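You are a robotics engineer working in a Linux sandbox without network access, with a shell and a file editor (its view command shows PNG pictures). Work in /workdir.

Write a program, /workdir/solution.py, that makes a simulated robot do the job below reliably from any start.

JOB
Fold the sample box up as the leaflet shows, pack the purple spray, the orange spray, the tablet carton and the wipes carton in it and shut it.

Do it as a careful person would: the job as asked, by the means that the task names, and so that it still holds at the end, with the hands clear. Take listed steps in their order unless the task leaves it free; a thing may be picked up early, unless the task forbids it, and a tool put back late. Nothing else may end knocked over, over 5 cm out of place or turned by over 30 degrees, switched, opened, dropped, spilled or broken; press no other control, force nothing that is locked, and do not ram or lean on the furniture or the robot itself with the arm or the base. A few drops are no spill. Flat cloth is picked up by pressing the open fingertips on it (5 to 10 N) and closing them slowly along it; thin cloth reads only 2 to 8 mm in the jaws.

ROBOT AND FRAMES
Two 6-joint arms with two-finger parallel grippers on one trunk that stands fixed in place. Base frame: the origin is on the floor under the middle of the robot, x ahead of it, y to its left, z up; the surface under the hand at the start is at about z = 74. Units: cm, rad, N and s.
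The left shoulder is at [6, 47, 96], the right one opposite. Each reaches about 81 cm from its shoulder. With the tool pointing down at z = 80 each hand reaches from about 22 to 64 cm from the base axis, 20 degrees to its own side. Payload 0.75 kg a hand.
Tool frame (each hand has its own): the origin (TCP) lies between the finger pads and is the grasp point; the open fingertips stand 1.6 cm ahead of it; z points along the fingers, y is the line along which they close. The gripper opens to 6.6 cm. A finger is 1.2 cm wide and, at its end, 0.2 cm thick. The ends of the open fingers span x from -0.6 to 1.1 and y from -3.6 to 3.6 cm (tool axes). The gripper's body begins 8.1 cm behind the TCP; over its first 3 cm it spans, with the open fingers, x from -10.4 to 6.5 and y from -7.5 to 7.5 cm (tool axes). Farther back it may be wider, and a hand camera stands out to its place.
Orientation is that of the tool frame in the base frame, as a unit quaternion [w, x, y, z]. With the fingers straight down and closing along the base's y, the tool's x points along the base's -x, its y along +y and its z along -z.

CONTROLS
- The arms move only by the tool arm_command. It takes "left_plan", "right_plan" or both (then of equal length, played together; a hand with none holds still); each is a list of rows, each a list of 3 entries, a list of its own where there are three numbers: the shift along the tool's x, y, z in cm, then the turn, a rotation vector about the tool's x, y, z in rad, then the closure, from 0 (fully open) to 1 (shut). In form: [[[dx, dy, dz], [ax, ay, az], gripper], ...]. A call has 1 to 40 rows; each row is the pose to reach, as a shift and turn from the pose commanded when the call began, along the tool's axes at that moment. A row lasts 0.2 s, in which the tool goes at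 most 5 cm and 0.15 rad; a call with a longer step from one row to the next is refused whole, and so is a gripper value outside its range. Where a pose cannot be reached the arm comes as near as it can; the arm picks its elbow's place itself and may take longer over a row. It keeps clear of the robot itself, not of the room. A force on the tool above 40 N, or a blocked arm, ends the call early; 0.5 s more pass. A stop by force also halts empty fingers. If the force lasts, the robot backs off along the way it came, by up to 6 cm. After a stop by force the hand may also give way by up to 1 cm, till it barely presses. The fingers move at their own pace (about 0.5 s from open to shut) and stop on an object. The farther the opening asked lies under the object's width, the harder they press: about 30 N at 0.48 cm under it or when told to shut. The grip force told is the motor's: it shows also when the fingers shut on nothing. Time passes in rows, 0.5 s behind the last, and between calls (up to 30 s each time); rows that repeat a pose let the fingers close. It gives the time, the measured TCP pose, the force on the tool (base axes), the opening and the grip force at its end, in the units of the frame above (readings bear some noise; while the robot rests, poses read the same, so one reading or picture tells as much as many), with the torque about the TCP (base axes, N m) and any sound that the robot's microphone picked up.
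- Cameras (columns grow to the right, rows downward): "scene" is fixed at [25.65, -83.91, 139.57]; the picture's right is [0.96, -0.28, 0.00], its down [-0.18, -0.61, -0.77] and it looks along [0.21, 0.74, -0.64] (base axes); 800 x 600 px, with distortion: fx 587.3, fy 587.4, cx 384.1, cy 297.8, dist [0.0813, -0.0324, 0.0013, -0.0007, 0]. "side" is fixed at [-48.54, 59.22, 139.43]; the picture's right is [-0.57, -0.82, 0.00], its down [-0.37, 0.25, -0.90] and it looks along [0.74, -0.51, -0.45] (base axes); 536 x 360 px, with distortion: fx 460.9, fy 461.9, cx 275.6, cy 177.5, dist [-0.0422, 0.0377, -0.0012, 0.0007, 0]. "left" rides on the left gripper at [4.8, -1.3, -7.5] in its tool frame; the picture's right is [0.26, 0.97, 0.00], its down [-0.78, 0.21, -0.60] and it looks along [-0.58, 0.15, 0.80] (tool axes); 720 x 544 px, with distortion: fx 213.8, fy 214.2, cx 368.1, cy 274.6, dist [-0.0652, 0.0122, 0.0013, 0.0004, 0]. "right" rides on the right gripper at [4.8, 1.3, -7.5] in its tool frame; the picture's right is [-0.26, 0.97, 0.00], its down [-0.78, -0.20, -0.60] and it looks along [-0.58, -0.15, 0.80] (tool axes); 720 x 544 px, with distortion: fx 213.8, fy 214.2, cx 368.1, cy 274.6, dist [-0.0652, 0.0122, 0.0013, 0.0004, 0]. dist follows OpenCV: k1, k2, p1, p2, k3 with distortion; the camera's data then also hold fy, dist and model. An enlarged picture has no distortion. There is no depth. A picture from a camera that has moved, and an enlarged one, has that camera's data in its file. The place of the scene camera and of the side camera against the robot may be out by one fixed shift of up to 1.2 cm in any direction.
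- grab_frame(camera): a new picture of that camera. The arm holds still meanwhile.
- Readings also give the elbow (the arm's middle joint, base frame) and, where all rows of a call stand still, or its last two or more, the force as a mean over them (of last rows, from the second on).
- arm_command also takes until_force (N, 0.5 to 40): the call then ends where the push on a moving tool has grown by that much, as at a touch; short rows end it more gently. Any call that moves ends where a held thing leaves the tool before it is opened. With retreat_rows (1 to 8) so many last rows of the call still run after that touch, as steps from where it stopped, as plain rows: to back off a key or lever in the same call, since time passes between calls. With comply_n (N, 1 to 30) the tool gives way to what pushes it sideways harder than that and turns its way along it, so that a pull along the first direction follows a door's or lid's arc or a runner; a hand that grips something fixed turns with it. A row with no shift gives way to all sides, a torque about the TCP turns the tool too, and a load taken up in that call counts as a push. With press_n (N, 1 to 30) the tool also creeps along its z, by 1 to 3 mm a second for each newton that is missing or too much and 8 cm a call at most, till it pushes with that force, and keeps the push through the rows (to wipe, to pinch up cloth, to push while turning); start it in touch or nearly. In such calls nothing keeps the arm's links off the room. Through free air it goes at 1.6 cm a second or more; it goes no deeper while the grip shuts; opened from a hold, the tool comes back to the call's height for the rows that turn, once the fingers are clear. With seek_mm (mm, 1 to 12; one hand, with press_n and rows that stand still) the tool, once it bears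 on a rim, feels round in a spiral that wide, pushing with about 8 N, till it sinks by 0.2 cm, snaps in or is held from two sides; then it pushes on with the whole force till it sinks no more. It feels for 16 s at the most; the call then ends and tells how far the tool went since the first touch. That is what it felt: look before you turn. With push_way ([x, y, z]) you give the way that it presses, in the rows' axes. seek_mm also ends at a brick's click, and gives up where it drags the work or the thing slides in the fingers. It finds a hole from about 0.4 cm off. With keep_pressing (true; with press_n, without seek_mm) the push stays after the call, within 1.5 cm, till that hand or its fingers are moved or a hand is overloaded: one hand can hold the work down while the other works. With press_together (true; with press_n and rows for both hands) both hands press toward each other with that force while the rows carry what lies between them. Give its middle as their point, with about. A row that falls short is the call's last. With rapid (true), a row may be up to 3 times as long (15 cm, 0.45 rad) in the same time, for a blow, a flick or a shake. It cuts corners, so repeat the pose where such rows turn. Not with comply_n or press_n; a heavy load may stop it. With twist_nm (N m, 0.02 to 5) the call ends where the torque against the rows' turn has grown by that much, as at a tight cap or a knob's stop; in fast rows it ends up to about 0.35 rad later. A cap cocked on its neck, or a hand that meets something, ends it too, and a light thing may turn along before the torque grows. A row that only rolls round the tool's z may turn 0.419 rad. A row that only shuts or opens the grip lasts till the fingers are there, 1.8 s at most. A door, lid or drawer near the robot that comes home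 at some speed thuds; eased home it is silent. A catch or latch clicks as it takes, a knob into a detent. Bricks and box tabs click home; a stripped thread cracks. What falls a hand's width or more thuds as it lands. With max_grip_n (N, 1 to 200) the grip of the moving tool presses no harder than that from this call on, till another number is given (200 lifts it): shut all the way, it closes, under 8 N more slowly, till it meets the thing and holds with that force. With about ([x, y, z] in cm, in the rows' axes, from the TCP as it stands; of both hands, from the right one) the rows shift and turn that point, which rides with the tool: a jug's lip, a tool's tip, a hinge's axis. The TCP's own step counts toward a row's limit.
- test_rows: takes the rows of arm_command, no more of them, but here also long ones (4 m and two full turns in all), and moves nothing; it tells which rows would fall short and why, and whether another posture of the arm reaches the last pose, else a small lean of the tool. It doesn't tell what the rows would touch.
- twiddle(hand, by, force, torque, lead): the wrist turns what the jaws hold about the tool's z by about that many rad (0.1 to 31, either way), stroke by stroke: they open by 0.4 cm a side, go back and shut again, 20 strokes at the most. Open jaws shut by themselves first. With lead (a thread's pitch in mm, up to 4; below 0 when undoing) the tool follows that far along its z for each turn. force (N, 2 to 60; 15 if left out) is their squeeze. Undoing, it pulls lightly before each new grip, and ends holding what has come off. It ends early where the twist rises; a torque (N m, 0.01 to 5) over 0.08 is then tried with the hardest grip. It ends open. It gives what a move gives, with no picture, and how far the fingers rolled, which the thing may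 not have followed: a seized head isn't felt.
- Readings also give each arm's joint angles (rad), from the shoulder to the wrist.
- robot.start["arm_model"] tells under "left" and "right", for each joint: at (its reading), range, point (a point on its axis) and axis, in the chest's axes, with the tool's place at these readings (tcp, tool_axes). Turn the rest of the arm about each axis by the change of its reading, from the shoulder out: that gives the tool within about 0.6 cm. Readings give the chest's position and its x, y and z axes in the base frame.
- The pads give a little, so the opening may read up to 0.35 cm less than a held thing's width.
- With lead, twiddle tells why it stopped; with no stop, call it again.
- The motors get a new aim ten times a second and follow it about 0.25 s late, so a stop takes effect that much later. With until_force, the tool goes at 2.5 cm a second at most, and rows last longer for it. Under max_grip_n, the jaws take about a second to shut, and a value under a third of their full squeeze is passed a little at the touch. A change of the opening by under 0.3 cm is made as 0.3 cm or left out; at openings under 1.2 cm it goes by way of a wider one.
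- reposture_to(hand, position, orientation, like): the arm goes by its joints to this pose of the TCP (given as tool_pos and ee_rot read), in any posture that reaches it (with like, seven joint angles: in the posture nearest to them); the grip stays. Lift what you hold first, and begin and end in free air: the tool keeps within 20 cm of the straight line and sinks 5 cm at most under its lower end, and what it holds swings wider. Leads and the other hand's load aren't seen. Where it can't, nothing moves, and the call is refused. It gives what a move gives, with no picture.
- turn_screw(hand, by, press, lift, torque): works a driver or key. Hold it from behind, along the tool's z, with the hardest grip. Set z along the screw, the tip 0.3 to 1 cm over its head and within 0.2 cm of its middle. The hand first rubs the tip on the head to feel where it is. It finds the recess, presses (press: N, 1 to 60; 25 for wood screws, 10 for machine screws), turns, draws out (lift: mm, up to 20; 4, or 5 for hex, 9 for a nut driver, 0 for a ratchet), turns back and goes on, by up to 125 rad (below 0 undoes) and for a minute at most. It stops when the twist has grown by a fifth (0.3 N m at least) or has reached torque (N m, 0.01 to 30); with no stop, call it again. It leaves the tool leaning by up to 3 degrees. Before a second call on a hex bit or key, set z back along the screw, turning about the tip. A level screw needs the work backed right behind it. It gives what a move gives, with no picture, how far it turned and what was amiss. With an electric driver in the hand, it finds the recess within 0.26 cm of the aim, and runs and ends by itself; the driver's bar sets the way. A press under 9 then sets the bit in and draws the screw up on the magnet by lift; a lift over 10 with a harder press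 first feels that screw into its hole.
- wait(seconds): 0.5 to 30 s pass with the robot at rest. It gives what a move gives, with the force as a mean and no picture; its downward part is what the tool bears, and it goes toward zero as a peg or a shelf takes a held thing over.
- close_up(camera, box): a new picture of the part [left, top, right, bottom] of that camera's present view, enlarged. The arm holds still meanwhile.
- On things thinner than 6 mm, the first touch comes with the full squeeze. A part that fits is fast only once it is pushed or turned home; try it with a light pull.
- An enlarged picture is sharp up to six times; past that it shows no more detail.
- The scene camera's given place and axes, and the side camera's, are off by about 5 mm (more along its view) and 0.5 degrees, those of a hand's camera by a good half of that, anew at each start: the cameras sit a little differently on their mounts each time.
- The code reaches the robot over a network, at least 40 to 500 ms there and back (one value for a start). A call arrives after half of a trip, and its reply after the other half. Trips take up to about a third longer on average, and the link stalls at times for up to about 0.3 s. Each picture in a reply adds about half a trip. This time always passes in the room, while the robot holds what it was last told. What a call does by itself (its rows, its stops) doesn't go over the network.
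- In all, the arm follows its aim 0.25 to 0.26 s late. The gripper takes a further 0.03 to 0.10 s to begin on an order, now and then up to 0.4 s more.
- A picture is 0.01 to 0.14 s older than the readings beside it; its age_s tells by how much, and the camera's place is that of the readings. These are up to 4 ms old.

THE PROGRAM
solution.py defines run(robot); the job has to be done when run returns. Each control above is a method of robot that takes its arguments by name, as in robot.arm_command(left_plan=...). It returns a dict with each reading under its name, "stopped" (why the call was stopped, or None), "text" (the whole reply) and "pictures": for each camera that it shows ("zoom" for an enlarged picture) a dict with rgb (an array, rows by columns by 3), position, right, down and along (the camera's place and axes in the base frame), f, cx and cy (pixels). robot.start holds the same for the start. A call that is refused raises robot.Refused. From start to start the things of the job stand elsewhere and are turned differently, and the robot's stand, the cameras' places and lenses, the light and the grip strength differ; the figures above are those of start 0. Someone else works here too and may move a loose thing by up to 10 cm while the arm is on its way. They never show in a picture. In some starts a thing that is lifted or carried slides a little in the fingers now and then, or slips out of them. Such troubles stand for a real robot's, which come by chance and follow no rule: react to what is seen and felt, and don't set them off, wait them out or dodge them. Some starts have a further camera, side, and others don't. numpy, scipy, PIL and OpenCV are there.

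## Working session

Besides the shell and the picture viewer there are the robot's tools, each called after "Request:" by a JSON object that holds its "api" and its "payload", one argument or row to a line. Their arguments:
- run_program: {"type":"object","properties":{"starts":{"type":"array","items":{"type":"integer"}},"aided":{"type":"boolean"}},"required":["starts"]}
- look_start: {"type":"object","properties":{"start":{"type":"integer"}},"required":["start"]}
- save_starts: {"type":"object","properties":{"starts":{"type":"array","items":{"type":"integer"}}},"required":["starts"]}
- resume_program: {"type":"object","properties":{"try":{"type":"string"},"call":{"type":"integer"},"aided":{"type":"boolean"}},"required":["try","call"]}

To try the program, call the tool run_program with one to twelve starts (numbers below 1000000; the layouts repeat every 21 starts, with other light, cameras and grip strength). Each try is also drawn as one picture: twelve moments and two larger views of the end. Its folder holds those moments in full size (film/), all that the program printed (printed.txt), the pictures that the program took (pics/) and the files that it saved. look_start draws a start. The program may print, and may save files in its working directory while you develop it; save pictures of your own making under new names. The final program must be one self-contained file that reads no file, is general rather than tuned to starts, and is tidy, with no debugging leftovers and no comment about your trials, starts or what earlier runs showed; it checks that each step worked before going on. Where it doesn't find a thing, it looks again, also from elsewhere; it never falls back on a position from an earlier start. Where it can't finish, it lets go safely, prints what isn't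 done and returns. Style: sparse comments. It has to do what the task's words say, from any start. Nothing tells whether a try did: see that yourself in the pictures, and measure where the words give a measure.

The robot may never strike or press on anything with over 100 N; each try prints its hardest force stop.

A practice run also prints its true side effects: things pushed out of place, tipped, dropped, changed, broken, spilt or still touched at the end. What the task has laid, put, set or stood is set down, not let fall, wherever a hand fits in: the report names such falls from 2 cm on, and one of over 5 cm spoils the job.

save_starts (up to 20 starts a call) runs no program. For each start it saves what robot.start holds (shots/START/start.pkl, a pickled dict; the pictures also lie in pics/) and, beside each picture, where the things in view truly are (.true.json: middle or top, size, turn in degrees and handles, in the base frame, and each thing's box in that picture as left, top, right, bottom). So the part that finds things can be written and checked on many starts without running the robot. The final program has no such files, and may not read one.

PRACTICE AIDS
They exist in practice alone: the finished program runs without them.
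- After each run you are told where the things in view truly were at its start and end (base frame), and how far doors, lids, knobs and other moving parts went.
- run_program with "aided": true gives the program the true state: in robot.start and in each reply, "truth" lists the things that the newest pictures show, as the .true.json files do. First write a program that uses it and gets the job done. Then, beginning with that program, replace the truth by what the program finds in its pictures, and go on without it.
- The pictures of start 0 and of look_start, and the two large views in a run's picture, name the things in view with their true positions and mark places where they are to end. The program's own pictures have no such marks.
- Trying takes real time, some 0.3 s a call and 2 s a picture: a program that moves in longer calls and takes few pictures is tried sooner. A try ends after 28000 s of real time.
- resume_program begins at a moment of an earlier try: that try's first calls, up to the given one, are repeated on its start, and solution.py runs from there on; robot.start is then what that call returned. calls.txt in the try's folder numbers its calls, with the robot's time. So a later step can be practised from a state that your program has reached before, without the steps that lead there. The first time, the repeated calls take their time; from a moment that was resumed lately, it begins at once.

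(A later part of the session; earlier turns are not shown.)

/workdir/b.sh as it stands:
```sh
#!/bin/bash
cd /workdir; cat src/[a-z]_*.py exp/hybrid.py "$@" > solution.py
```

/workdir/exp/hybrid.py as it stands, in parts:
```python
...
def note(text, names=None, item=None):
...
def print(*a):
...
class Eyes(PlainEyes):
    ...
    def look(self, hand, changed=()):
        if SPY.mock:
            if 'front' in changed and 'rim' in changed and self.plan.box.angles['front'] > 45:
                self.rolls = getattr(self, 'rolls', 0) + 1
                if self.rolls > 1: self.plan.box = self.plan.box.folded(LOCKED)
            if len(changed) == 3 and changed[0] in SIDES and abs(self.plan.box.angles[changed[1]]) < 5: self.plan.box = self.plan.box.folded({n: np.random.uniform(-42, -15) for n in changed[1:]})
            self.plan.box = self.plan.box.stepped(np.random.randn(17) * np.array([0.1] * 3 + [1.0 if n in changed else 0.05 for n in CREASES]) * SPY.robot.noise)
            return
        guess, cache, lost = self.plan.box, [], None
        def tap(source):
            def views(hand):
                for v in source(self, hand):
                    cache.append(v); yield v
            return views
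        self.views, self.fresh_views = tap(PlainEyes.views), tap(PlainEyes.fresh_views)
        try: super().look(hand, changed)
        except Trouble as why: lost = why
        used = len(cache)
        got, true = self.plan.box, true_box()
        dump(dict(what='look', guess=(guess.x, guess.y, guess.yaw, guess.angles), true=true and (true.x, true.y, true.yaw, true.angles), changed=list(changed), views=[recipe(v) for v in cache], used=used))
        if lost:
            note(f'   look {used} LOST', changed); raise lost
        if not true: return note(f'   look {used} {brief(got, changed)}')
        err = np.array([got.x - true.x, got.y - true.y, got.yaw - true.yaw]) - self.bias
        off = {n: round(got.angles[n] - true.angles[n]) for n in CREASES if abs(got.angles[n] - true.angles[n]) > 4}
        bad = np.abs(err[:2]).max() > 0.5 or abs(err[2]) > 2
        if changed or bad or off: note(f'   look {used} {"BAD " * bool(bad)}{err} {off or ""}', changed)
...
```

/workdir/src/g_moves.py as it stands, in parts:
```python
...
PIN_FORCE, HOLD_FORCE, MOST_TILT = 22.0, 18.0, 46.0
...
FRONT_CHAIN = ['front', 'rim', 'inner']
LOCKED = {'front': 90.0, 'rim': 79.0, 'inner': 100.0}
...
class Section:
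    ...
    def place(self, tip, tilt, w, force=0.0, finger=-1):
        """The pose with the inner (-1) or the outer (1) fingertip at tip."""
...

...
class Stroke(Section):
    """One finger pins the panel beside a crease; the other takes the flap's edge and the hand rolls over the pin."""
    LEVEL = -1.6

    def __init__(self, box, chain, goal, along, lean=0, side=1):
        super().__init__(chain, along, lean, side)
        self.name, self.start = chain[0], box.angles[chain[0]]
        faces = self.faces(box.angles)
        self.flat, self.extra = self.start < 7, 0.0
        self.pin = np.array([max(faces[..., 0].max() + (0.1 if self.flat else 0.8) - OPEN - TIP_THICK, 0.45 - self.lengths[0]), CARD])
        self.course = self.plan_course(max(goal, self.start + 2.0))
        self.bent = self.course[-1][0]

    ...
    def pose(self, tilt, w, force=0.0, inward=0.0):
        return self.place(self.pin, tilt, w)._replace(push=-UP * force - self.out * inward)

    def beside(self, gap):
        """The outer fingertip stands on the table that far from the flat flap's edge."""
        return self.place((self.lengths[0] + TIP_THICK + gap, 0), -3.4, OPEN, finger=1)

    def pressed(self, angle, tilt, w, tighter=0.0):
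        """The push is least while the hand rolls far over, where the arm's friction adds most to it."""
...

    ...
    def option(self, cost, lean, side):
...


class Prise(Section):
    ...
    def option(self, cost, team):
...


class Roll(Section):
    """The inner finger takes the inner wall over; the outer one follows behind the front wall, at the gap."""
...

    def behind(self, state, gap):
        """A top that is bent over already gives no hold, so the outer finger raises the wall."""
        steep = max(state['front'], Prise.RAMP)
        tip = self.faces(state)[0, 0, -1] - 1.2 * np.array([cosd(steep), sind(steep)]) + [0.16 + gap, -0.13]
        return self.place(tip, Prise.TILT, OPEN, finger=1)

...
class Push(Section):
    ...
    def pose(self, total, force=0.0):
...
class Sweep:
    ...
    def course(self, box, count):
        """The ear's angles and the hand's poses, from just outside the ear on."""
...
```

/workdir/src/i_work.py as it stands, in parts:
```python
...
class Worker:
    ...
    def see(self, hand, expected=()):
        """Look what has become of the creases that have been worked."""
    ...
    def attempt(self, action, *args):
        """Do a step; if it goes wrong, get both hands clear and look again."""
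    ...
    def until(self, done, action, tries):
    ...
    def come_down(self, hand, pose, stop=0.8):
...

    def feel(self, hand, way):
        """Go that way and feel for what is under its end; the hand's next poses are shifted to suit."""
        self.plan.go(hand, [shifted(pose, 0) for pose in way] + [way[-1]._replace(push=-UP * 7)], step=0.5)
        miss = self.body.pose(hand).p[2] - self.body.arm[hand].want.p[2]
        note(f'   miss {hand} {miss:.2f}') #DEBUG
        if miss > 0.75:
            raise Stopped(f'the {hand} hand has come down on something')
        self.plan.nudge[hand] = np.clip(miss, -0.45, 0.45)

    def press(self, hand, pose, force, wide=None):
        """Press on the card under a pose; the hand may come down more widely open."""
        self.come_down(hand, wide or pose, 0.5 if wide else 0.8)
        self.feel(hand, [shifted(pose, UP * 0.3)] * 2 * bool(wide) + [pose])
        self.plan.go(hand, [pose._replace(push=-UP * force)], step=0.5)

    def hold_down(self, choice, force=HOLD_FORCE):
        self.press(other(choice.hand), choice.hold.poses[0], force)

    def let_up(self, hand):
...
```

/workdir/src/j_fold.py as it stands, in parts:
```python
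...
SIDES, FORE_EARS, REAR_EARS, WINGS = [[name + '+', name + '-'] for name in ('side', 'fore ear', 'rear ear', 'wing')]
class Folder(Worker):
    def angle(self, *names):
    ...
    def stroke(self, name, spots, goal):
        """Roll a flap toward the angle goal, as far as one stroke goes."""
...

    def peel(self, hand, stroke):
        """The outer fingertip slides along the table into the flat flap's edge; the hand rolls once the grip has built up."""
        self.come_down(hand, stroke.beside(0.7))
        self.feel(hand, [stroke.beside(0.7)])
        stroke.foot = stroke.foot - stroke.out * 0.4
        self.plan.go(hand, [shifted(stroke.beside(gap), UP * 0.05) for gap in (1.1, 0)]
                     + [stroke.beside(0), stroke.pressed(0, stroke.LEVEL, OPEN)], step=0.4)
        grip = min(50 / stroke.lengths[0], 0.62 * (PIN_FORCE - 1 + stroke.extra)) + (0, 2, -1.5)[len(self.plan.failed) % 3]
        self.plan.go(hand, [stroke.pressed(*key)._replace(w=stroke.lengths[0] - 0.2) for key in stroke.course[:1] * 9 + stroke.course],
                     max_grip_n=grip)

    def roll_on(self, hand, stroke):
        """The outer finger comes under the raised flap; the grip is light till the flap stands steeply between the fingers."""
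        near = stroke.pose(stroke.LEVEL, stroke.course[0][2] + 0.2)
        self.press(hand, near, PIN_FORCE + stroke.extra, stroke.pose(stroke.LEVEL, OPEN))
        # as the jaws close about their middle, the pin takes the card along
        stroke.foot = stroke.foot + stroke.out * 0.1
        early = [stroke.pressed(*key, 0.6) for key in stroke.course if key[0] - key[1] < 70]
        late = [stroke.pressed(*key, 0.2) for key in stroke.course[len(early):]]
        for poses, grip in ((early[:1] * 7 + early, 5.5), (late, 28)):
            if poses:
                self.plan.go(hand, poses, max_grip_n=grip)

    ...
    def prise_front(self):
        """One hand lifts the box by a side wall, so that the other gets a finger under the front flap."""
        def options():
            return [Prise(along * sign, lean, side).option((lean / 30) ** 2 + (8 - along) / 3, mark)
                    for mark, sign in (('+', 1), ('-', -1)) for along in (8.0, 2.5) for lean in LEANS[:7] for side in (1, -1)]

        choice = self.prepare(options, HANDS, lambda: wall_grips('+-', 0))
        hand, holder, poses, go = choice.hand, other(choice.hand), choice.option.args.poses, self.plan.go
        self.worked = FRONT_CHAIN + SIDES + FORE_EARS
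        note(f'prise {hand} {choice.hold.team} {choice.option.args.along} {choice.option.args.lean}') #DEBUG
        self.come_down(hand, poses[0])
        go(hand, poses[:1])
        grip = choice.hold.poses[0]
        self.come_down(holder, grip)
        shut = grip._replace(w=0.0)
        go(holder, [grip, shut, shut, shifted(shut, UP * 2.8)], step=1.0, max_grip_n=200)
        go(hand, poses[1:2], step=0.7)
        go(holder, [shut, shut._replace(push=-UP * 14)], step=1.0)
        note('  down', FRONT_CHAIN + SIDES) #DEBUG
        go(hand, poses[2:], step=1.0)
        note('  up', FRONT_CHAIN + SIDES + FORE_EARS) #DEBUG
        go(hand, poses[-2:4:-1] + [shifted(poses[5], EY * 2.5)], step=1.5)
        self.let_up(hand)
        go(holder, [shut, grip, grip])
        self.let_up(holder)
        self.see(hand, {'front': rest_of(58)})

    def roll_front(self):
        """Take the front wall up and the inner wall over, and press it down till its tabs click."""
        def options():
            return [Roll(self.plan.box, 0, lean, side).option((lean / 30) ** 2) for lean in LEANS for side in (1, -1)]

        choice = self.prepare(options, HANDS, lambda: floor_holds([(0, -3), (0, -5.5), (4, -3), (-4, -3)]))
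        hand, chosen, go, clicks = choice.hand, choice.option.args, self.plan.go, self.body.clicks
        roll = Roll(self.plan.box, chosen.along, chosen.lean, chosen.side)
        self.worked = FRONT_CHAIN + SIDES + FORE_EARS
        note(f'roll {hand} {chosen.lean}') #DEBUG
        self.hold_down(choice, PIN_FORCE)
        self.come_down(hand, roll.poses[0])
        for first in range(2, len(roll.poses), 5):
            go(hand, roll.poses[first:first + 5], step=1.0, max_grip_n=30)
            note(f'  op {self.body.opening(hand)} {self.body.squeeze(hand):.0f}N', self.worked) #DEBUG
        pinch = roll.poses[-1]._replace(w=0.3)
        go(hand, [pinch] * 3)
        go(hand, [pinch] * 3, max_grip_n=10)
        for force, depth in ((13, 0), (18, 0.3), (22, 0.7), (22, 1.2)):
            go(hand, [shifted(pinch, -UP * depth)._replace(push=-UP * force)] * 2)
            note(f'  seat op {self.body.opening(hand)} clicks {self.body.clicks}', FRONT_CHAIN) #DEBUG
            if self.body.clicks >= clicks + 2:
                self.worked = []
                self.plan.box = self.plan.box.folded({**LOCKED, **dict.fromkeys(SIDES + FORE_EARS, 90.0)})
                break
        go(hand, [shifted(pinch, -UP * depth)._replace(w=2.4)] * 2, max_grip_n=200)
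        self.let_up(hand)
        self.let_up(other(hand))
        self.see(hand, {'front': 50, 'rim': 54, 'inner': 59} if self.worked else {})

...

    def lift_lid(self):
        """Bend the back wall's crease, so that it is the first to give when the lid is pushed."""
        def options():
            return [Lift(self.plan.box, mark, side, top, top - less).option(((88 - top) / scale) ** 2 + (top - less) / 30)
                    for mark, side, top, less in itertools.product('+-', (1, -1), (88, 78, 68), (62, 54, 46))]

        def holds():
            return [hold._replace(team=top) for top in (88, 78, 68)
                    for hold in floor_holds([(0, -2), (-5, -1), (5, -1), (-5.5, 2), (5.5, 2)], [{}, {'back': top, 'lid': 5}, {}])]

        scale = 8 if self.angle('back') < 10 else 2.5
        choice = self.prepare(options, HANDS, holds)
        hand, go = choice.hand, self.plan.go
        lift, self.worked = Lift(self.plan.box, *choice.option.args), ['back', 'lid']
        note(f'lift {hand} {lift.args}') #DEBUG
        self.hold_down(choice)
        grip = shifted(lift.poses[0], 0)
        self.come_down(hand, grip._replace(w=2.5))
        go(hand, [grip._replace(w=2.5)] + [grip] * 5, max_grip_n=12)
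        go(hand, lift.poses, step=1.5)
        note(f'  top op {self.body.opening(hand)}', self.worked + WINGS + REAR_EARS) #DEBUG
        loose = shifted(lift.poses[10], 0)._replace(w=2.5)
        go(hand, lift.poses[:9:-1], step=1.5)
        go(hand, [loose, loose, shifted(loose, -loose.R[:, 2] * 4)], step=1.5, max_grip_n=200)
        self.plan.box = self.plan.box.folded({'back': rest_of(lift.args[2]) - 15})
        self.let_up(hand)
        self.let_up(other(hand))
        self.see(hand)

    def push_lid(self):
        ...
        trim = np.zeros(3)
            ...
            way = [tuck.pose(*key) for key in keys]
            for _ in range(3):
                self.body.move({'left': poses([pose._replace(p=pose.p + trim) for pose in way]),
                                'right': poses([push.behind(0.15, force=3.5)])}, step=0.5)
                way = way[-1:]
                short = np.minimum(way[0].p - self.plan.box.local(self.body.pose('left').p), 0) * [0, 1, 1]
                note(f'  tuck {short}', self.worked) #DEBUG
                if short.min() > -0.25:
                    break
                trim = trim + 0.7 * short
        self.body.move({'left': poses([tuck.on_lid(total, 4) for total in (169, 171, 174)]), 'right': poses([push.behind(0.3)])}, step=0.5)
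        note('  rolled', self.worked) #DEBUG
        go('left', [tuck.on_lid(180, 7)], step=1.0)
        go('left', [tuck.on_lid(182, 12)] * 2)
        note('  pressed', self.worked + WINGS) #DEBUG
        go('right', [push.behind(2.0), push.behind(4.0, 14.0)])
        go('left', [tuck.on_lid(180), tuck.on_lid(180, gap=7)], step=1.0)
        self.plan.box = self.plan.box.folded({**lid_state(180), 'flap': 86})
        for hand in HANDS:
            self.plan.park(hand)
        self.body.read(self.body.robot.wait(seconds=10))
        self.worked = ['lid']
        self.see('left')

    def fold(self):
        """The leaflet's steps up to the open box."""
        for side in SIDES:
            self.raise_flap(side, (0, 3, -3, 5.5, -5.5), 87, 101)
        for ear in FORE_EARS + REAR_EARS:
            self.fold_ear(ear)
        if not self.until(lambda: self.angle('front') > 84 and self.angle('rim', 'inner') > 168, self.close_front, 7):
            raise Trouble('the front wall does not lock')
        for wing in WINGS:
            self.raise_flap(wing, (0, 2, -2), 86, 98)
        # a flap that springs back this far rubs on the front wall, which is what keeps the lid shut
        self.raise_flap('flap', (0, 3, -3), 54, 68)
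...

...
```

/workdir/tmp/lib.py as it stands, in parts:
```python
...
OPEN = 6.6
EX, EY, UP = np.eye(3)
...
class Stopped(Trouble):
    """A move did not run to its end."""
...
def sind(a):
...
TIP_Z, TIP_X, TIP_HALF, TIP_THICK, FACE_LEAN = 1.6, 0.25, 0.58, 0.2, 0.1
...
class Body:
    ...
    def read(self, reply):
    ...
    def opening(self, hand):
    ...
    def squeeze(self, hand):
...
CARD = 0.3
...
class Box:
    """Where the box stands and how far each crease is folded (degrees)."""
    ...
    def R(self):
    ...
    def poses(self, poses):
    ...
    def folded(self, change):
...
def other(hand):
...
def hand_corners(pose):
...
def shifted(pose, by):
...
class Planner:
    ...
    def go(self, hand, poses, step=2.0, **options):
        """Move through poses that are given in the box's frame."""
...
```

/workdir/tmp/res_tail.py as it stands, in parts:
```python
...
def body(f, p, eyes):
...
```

```bash
cd /workdir; grep -ah surveyed runs/095_start32/log.txt | cut -c1-150; python3 - <<'EOF'
def sub(path, old, new):
    s = open(path).read(); assert s.count(old) == 1, (path, old, s.count(old)); open(path, 'w').write(s.replace(old, new))
# ---- touches
sub('src/i_work.py', '''    def feel(self, hand, way):
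        """Go that way and feel for what is under its end; the hand's next poses are shifted to suit."""
        self.plan.go(hand, [shifted(pose, 0) for pose in way] + [way[-1]._replace(push=-UP * 7)], step=0.5)
        miss = self.body.pose(hand).p[2] - self.body.arm[hand].want.p[2]
        note(f'   miss {hand} {miss:.2f}') #DEBUG
        if miss > 0.75:
            raise Stopped(f'the {hand} hand has come down on something')
        self.plan.nudge[hand] = np.clip(miss, -0.45, 0.45)
''', '''    def too_high(self, hand):
        """How much higher the fingertips are than they were asked to be."""
        want = self.body.arm[hand].want
        return hand_corners(self.body.pose(hand)._replace(w=want.w))[:, 2].min() - hand_corners(want)[:, 2].min()

    def touch(self, hand, way):
        """Go that way and feel for what is under its end."""
        self.plan.go(hand, [shifted(pose, 0) for pose in way] + [way[-1]._replace(push=-UP * 7)], step=0.5)
        note(f'   miss {hand} {self.too_high(hand):.2f}') #DEBUG
        if self.too_high(hand) > 0.75:
            raise Stopped(f'the {hand} hand has come down on something')
        return self.too_high(hand)

    def feel(self, hand, way):
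        """Touch, and shift the hand's next poses to suit."""
        self.plan.nudge[hand] = np.clip(self.touch(hand, way), -0.45, 0.45)
''')
sub('src/i_work.py', '''        self.plan.go(hand, [pose._replace(push=-UP * force)], step=0.5)

''', '''        self.plan.go(hand, [pose._replace(push=-UP * force)], step=0.5)
        if self.too_high(hand) < -0.6:
            raise Stopped(f'there is no card under the {hand} hand')

''')
sub('src/g_moves.py', '''        self.flat, self.extra = self.start < 7, 0.0
''', '''        self.flat, self.extra, self.askew = self.start < 7, 0.0, 0.0
''')
sub('src/g_moves.py', '''        return self.place(self.pin, tilt, w)._replace(push=-UP * force - self.out * inward)

    def beside(self, gap):
        """The outer fingertip stands on the table that far from the flat flap's edge."""
        return self.place((self.lengths[0] + TIP_THICK + gap, 0), -3.4, OPEN, finger=1)
''', '''        return self.place(self.pin, tilt + self.askew, w)._replace(push=-UP * force - self.out * inward)

    def beside(self, gap, tilt, force=0.0):
        """The outer fingertip is that far from the flat flap's edge; it stands on the table, or else the pin on the card."""
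        pin = (self.lengths[0] + gap - OPEN - TIP_THICK, max(CARD, -self.SPAN * sind(tilt)))
        return self.place(pin, tilt + self.askew, OPEN, force)
''')
sub('src/g_moves.py', "    LEVEL = -1.6\n", "    LEVEL, SPAN = -1.6, OPEN + 2 * TIP_THICK\n")

# ---- seating
s = open('src/j_fold.py').read()
a, b = s.index("        pinch = roll.poses[-1]._replace(w=0.3)"), s.index("    def lift_lid(self):")
s = s[:a] + '''        for _ in range(3):
            # rolling the pinch back lifts the tabs off the floor, on which they would jam
            go(hand, [roll.pinch(6)] * 4 + [roll.pinch(tilt) for tilt in (3, 0, -3, -5, -5)], max_grip_n=200)
            note(f'  pinch op {self.body.opening(hand)} {self.body.squeeze(hand):.0f}N', FRONT_CHAIN) #DEBUG
            if self.body.opening(hand) < 1.25:
                break
            go(hand, [roll.pinch(-5, w=2.6)] * 2 + [roll.pinch(6, w=2.6)])
        go(hand, [roll.pinch(0), roll.pinch(4)])
        go(hand, [roll.pinch(4)] * 3, max_grip_n=10)
        for force, depth in ((13, 0), (17, 0.3), (19, 0.7), (19, 1.2)):
            go(hand, [shifted(roll.pinch(4), -UP * depth)._replace(push=-UP * force)] * 2)
            note(f'  seat op {self.body.opening(hand)} clicks {self.body.clicks}', FRONT_CHAIN) #DEBUG
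            if self.body.clicks >= 2:
                self.worked = []
                self.plan.box = self.plan.box.folded({**LOCKED, **dict.fromkeys(SIDES + FORE_EARS, 90.0)})
                break
        go(hand, [shifted(roll.pinch(4, w=2.4), -UP * depth)] * 2, max_grip_n=200)
        self.let_up(hand)
        self.let_up(other(hand))
        self.see(hand, {'front': 50, 'rim': 54, 'inner': 59} if self.worked else {})

    def front_locked(self):
        return self.body.clicks >= 2 and self.angle('front') > 84 and self.angle('rim', 'inner') > 160

    def close_front(self):
        for side in SIDES:
            if self.angle(side) < 86:
                self.attempt(self.straighten, side)
        if self.angle('front') < 12:
            self.prise_front()
        else:
            self.roll_front()

''' + s[b:]
s = s.replace("self.worked = FRONT_CHAIN + SIDES + FORE_EARS", "self.worked = FRONT_CHAIN + SIDES")
s = s.replace("hand, chosen, go, clicks = choice.hand, choice.option.args, self.plan.go, self.body.clicks", "hand, chosen, go, self.body.clicks = choice.hand, choice.option.args, self.plan.go, 0")
s = s.replace("self.until(lambda: self.angle('front') > 84 and self.angle('rim', 'inner') > 168, self.close_front, 7)", "self.until(self.front_locked, self.close_front, 8)")
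s = s.replace("{self.body.squeeze(hand):.0f}N', self.worked) #DEBUG\n        for _ in range(3):", "{self.body.squeeze(hand):.0f}N', FRONT_CHAIN) #DEBUG\n        for _ in range(3):")
a, b = s.index("    def peel(self, hand, stroke):"), s.index("    def roll_on(")
s = s[:a] + '''    def level(self, hand, stroke):
        """Touch with one fingertip and then with the other, which tells the hand's true tilt."""
        self.come_down(hand, stroke.beside(0.7, 1.5))
        self.feel(hand, [stroke.beside(0.7, 1.5)])
        miss = self.touch(hand, [shifted(stroke.beside(0.7, tilt), UP * 0.4) for tilt in (1.5, -5.5)] + [stroke.beside(0.7, -5.5)])
        stroke.askew = np.clip(np.degrees(miss / stroke.SPAN), -2.5, 2.5)

    def peel(self, hand, stroke):
        """The outer fingertip slides along the table into the flat flap's edge; the hand rolls once the grip has built up."""
        self.level(hand, stroke)
        stroke.foot = stroke.foot - stroke.out * 0.4
        self.plan.go(hand, [stroke.beside(gap, -4.5, 3) for gap in (1.1, 0, 0)] + [stroke.pressed(0, stroke.LEVEL, OPEN)], step=0.4)
        grip = min(50 / stroke.lengths[0], 0.62 * (PIN_FORCE - 1 + stroke.extra)) + (0, 2, -1.5)[len(self.plan.failed) % 3]
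        self.plan.go(hand, [stroke.pressed(*key)._replace(w=stroke.lengths[0] - 0.2) for key in stroke.course[:1] * 9 + stroke.course],
                     max_grip_n=grip)

''' + s[b:]
open('src/j_fold.py', 'w').write(s)
sub('src/g_moves.py', '''    def behind(self, state, gap):
        """A top''', '''    def pinch(self, tilt, w=0.0):
        return self.place((-0.35, 1.4), tilt, 0.0)._replace(w=w)

    def behind(self, state, gap):
        """A top''')
sub('exp/hybrid.py', "if self.rolls > 1: self.plan.box = self.plan.box.folded(LOCKED)", "if self.rolls > 1: self.plan.box, self.body.clicks = self.plan.box.folded(LOCKED), 2")
EOF
./lib.sh; PYTHONPATH=$PYTHONPATH:. python3 - <<'EOF'
from tmp.lib import *
np.set_printoptions(precision=2,suppress=True)
r=Roll(Box(0,0,0).folded({'front':26}),0,0,1)
print(r.poses[-1].p,r.poses[-1].w,[r.pinch(t).p for t in (6,4,-5)], r.poses[-1].p+r.poses[-1].R[:,2]*1.6, r.pinch(5).p+r.pinch(5).R[:,2]*1.6)
EOF
```

```text
 112  174 surveyed (46.1,-11.6,25)  25.05 edge 24.5 fixed ['scene', 'side'] n [13, 12] misfit 0.77 | (46.0,-11.4,26) 
[0.25 7.64 3.23] 0.9910127378002251 [array([0.25, 7.83, 3.01]), array([0.25, 7.89, 3.01]), array([0.25, 8.14, 2.98])] [0.25 7.78 1.64] [0.25 8.   1.42]
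```

```bash
cd /workdir; ls; wc -l src/*.py
```

```text
b.sh
build.sh
exp
lg.py
lib.sh
mkres.py
mock.py
mocks.sh
peak.sh
pics
runs
shots
solution.py
src
start0
tmp
tools_montage.py
    61 src/a_math.py
   229 src/b_arm.py
   165 src/c_box.py
   194 src/d_view.py
   121 src/e_goods.py
   247 src/f_plan.py
   311 src/g_moves.py
   307 src/h_eyes.py
   165 src/i_work.py
   287 src/j_fold.py
   212 src/k_pack.py
    25 src/l_job.py
  2324 total
```

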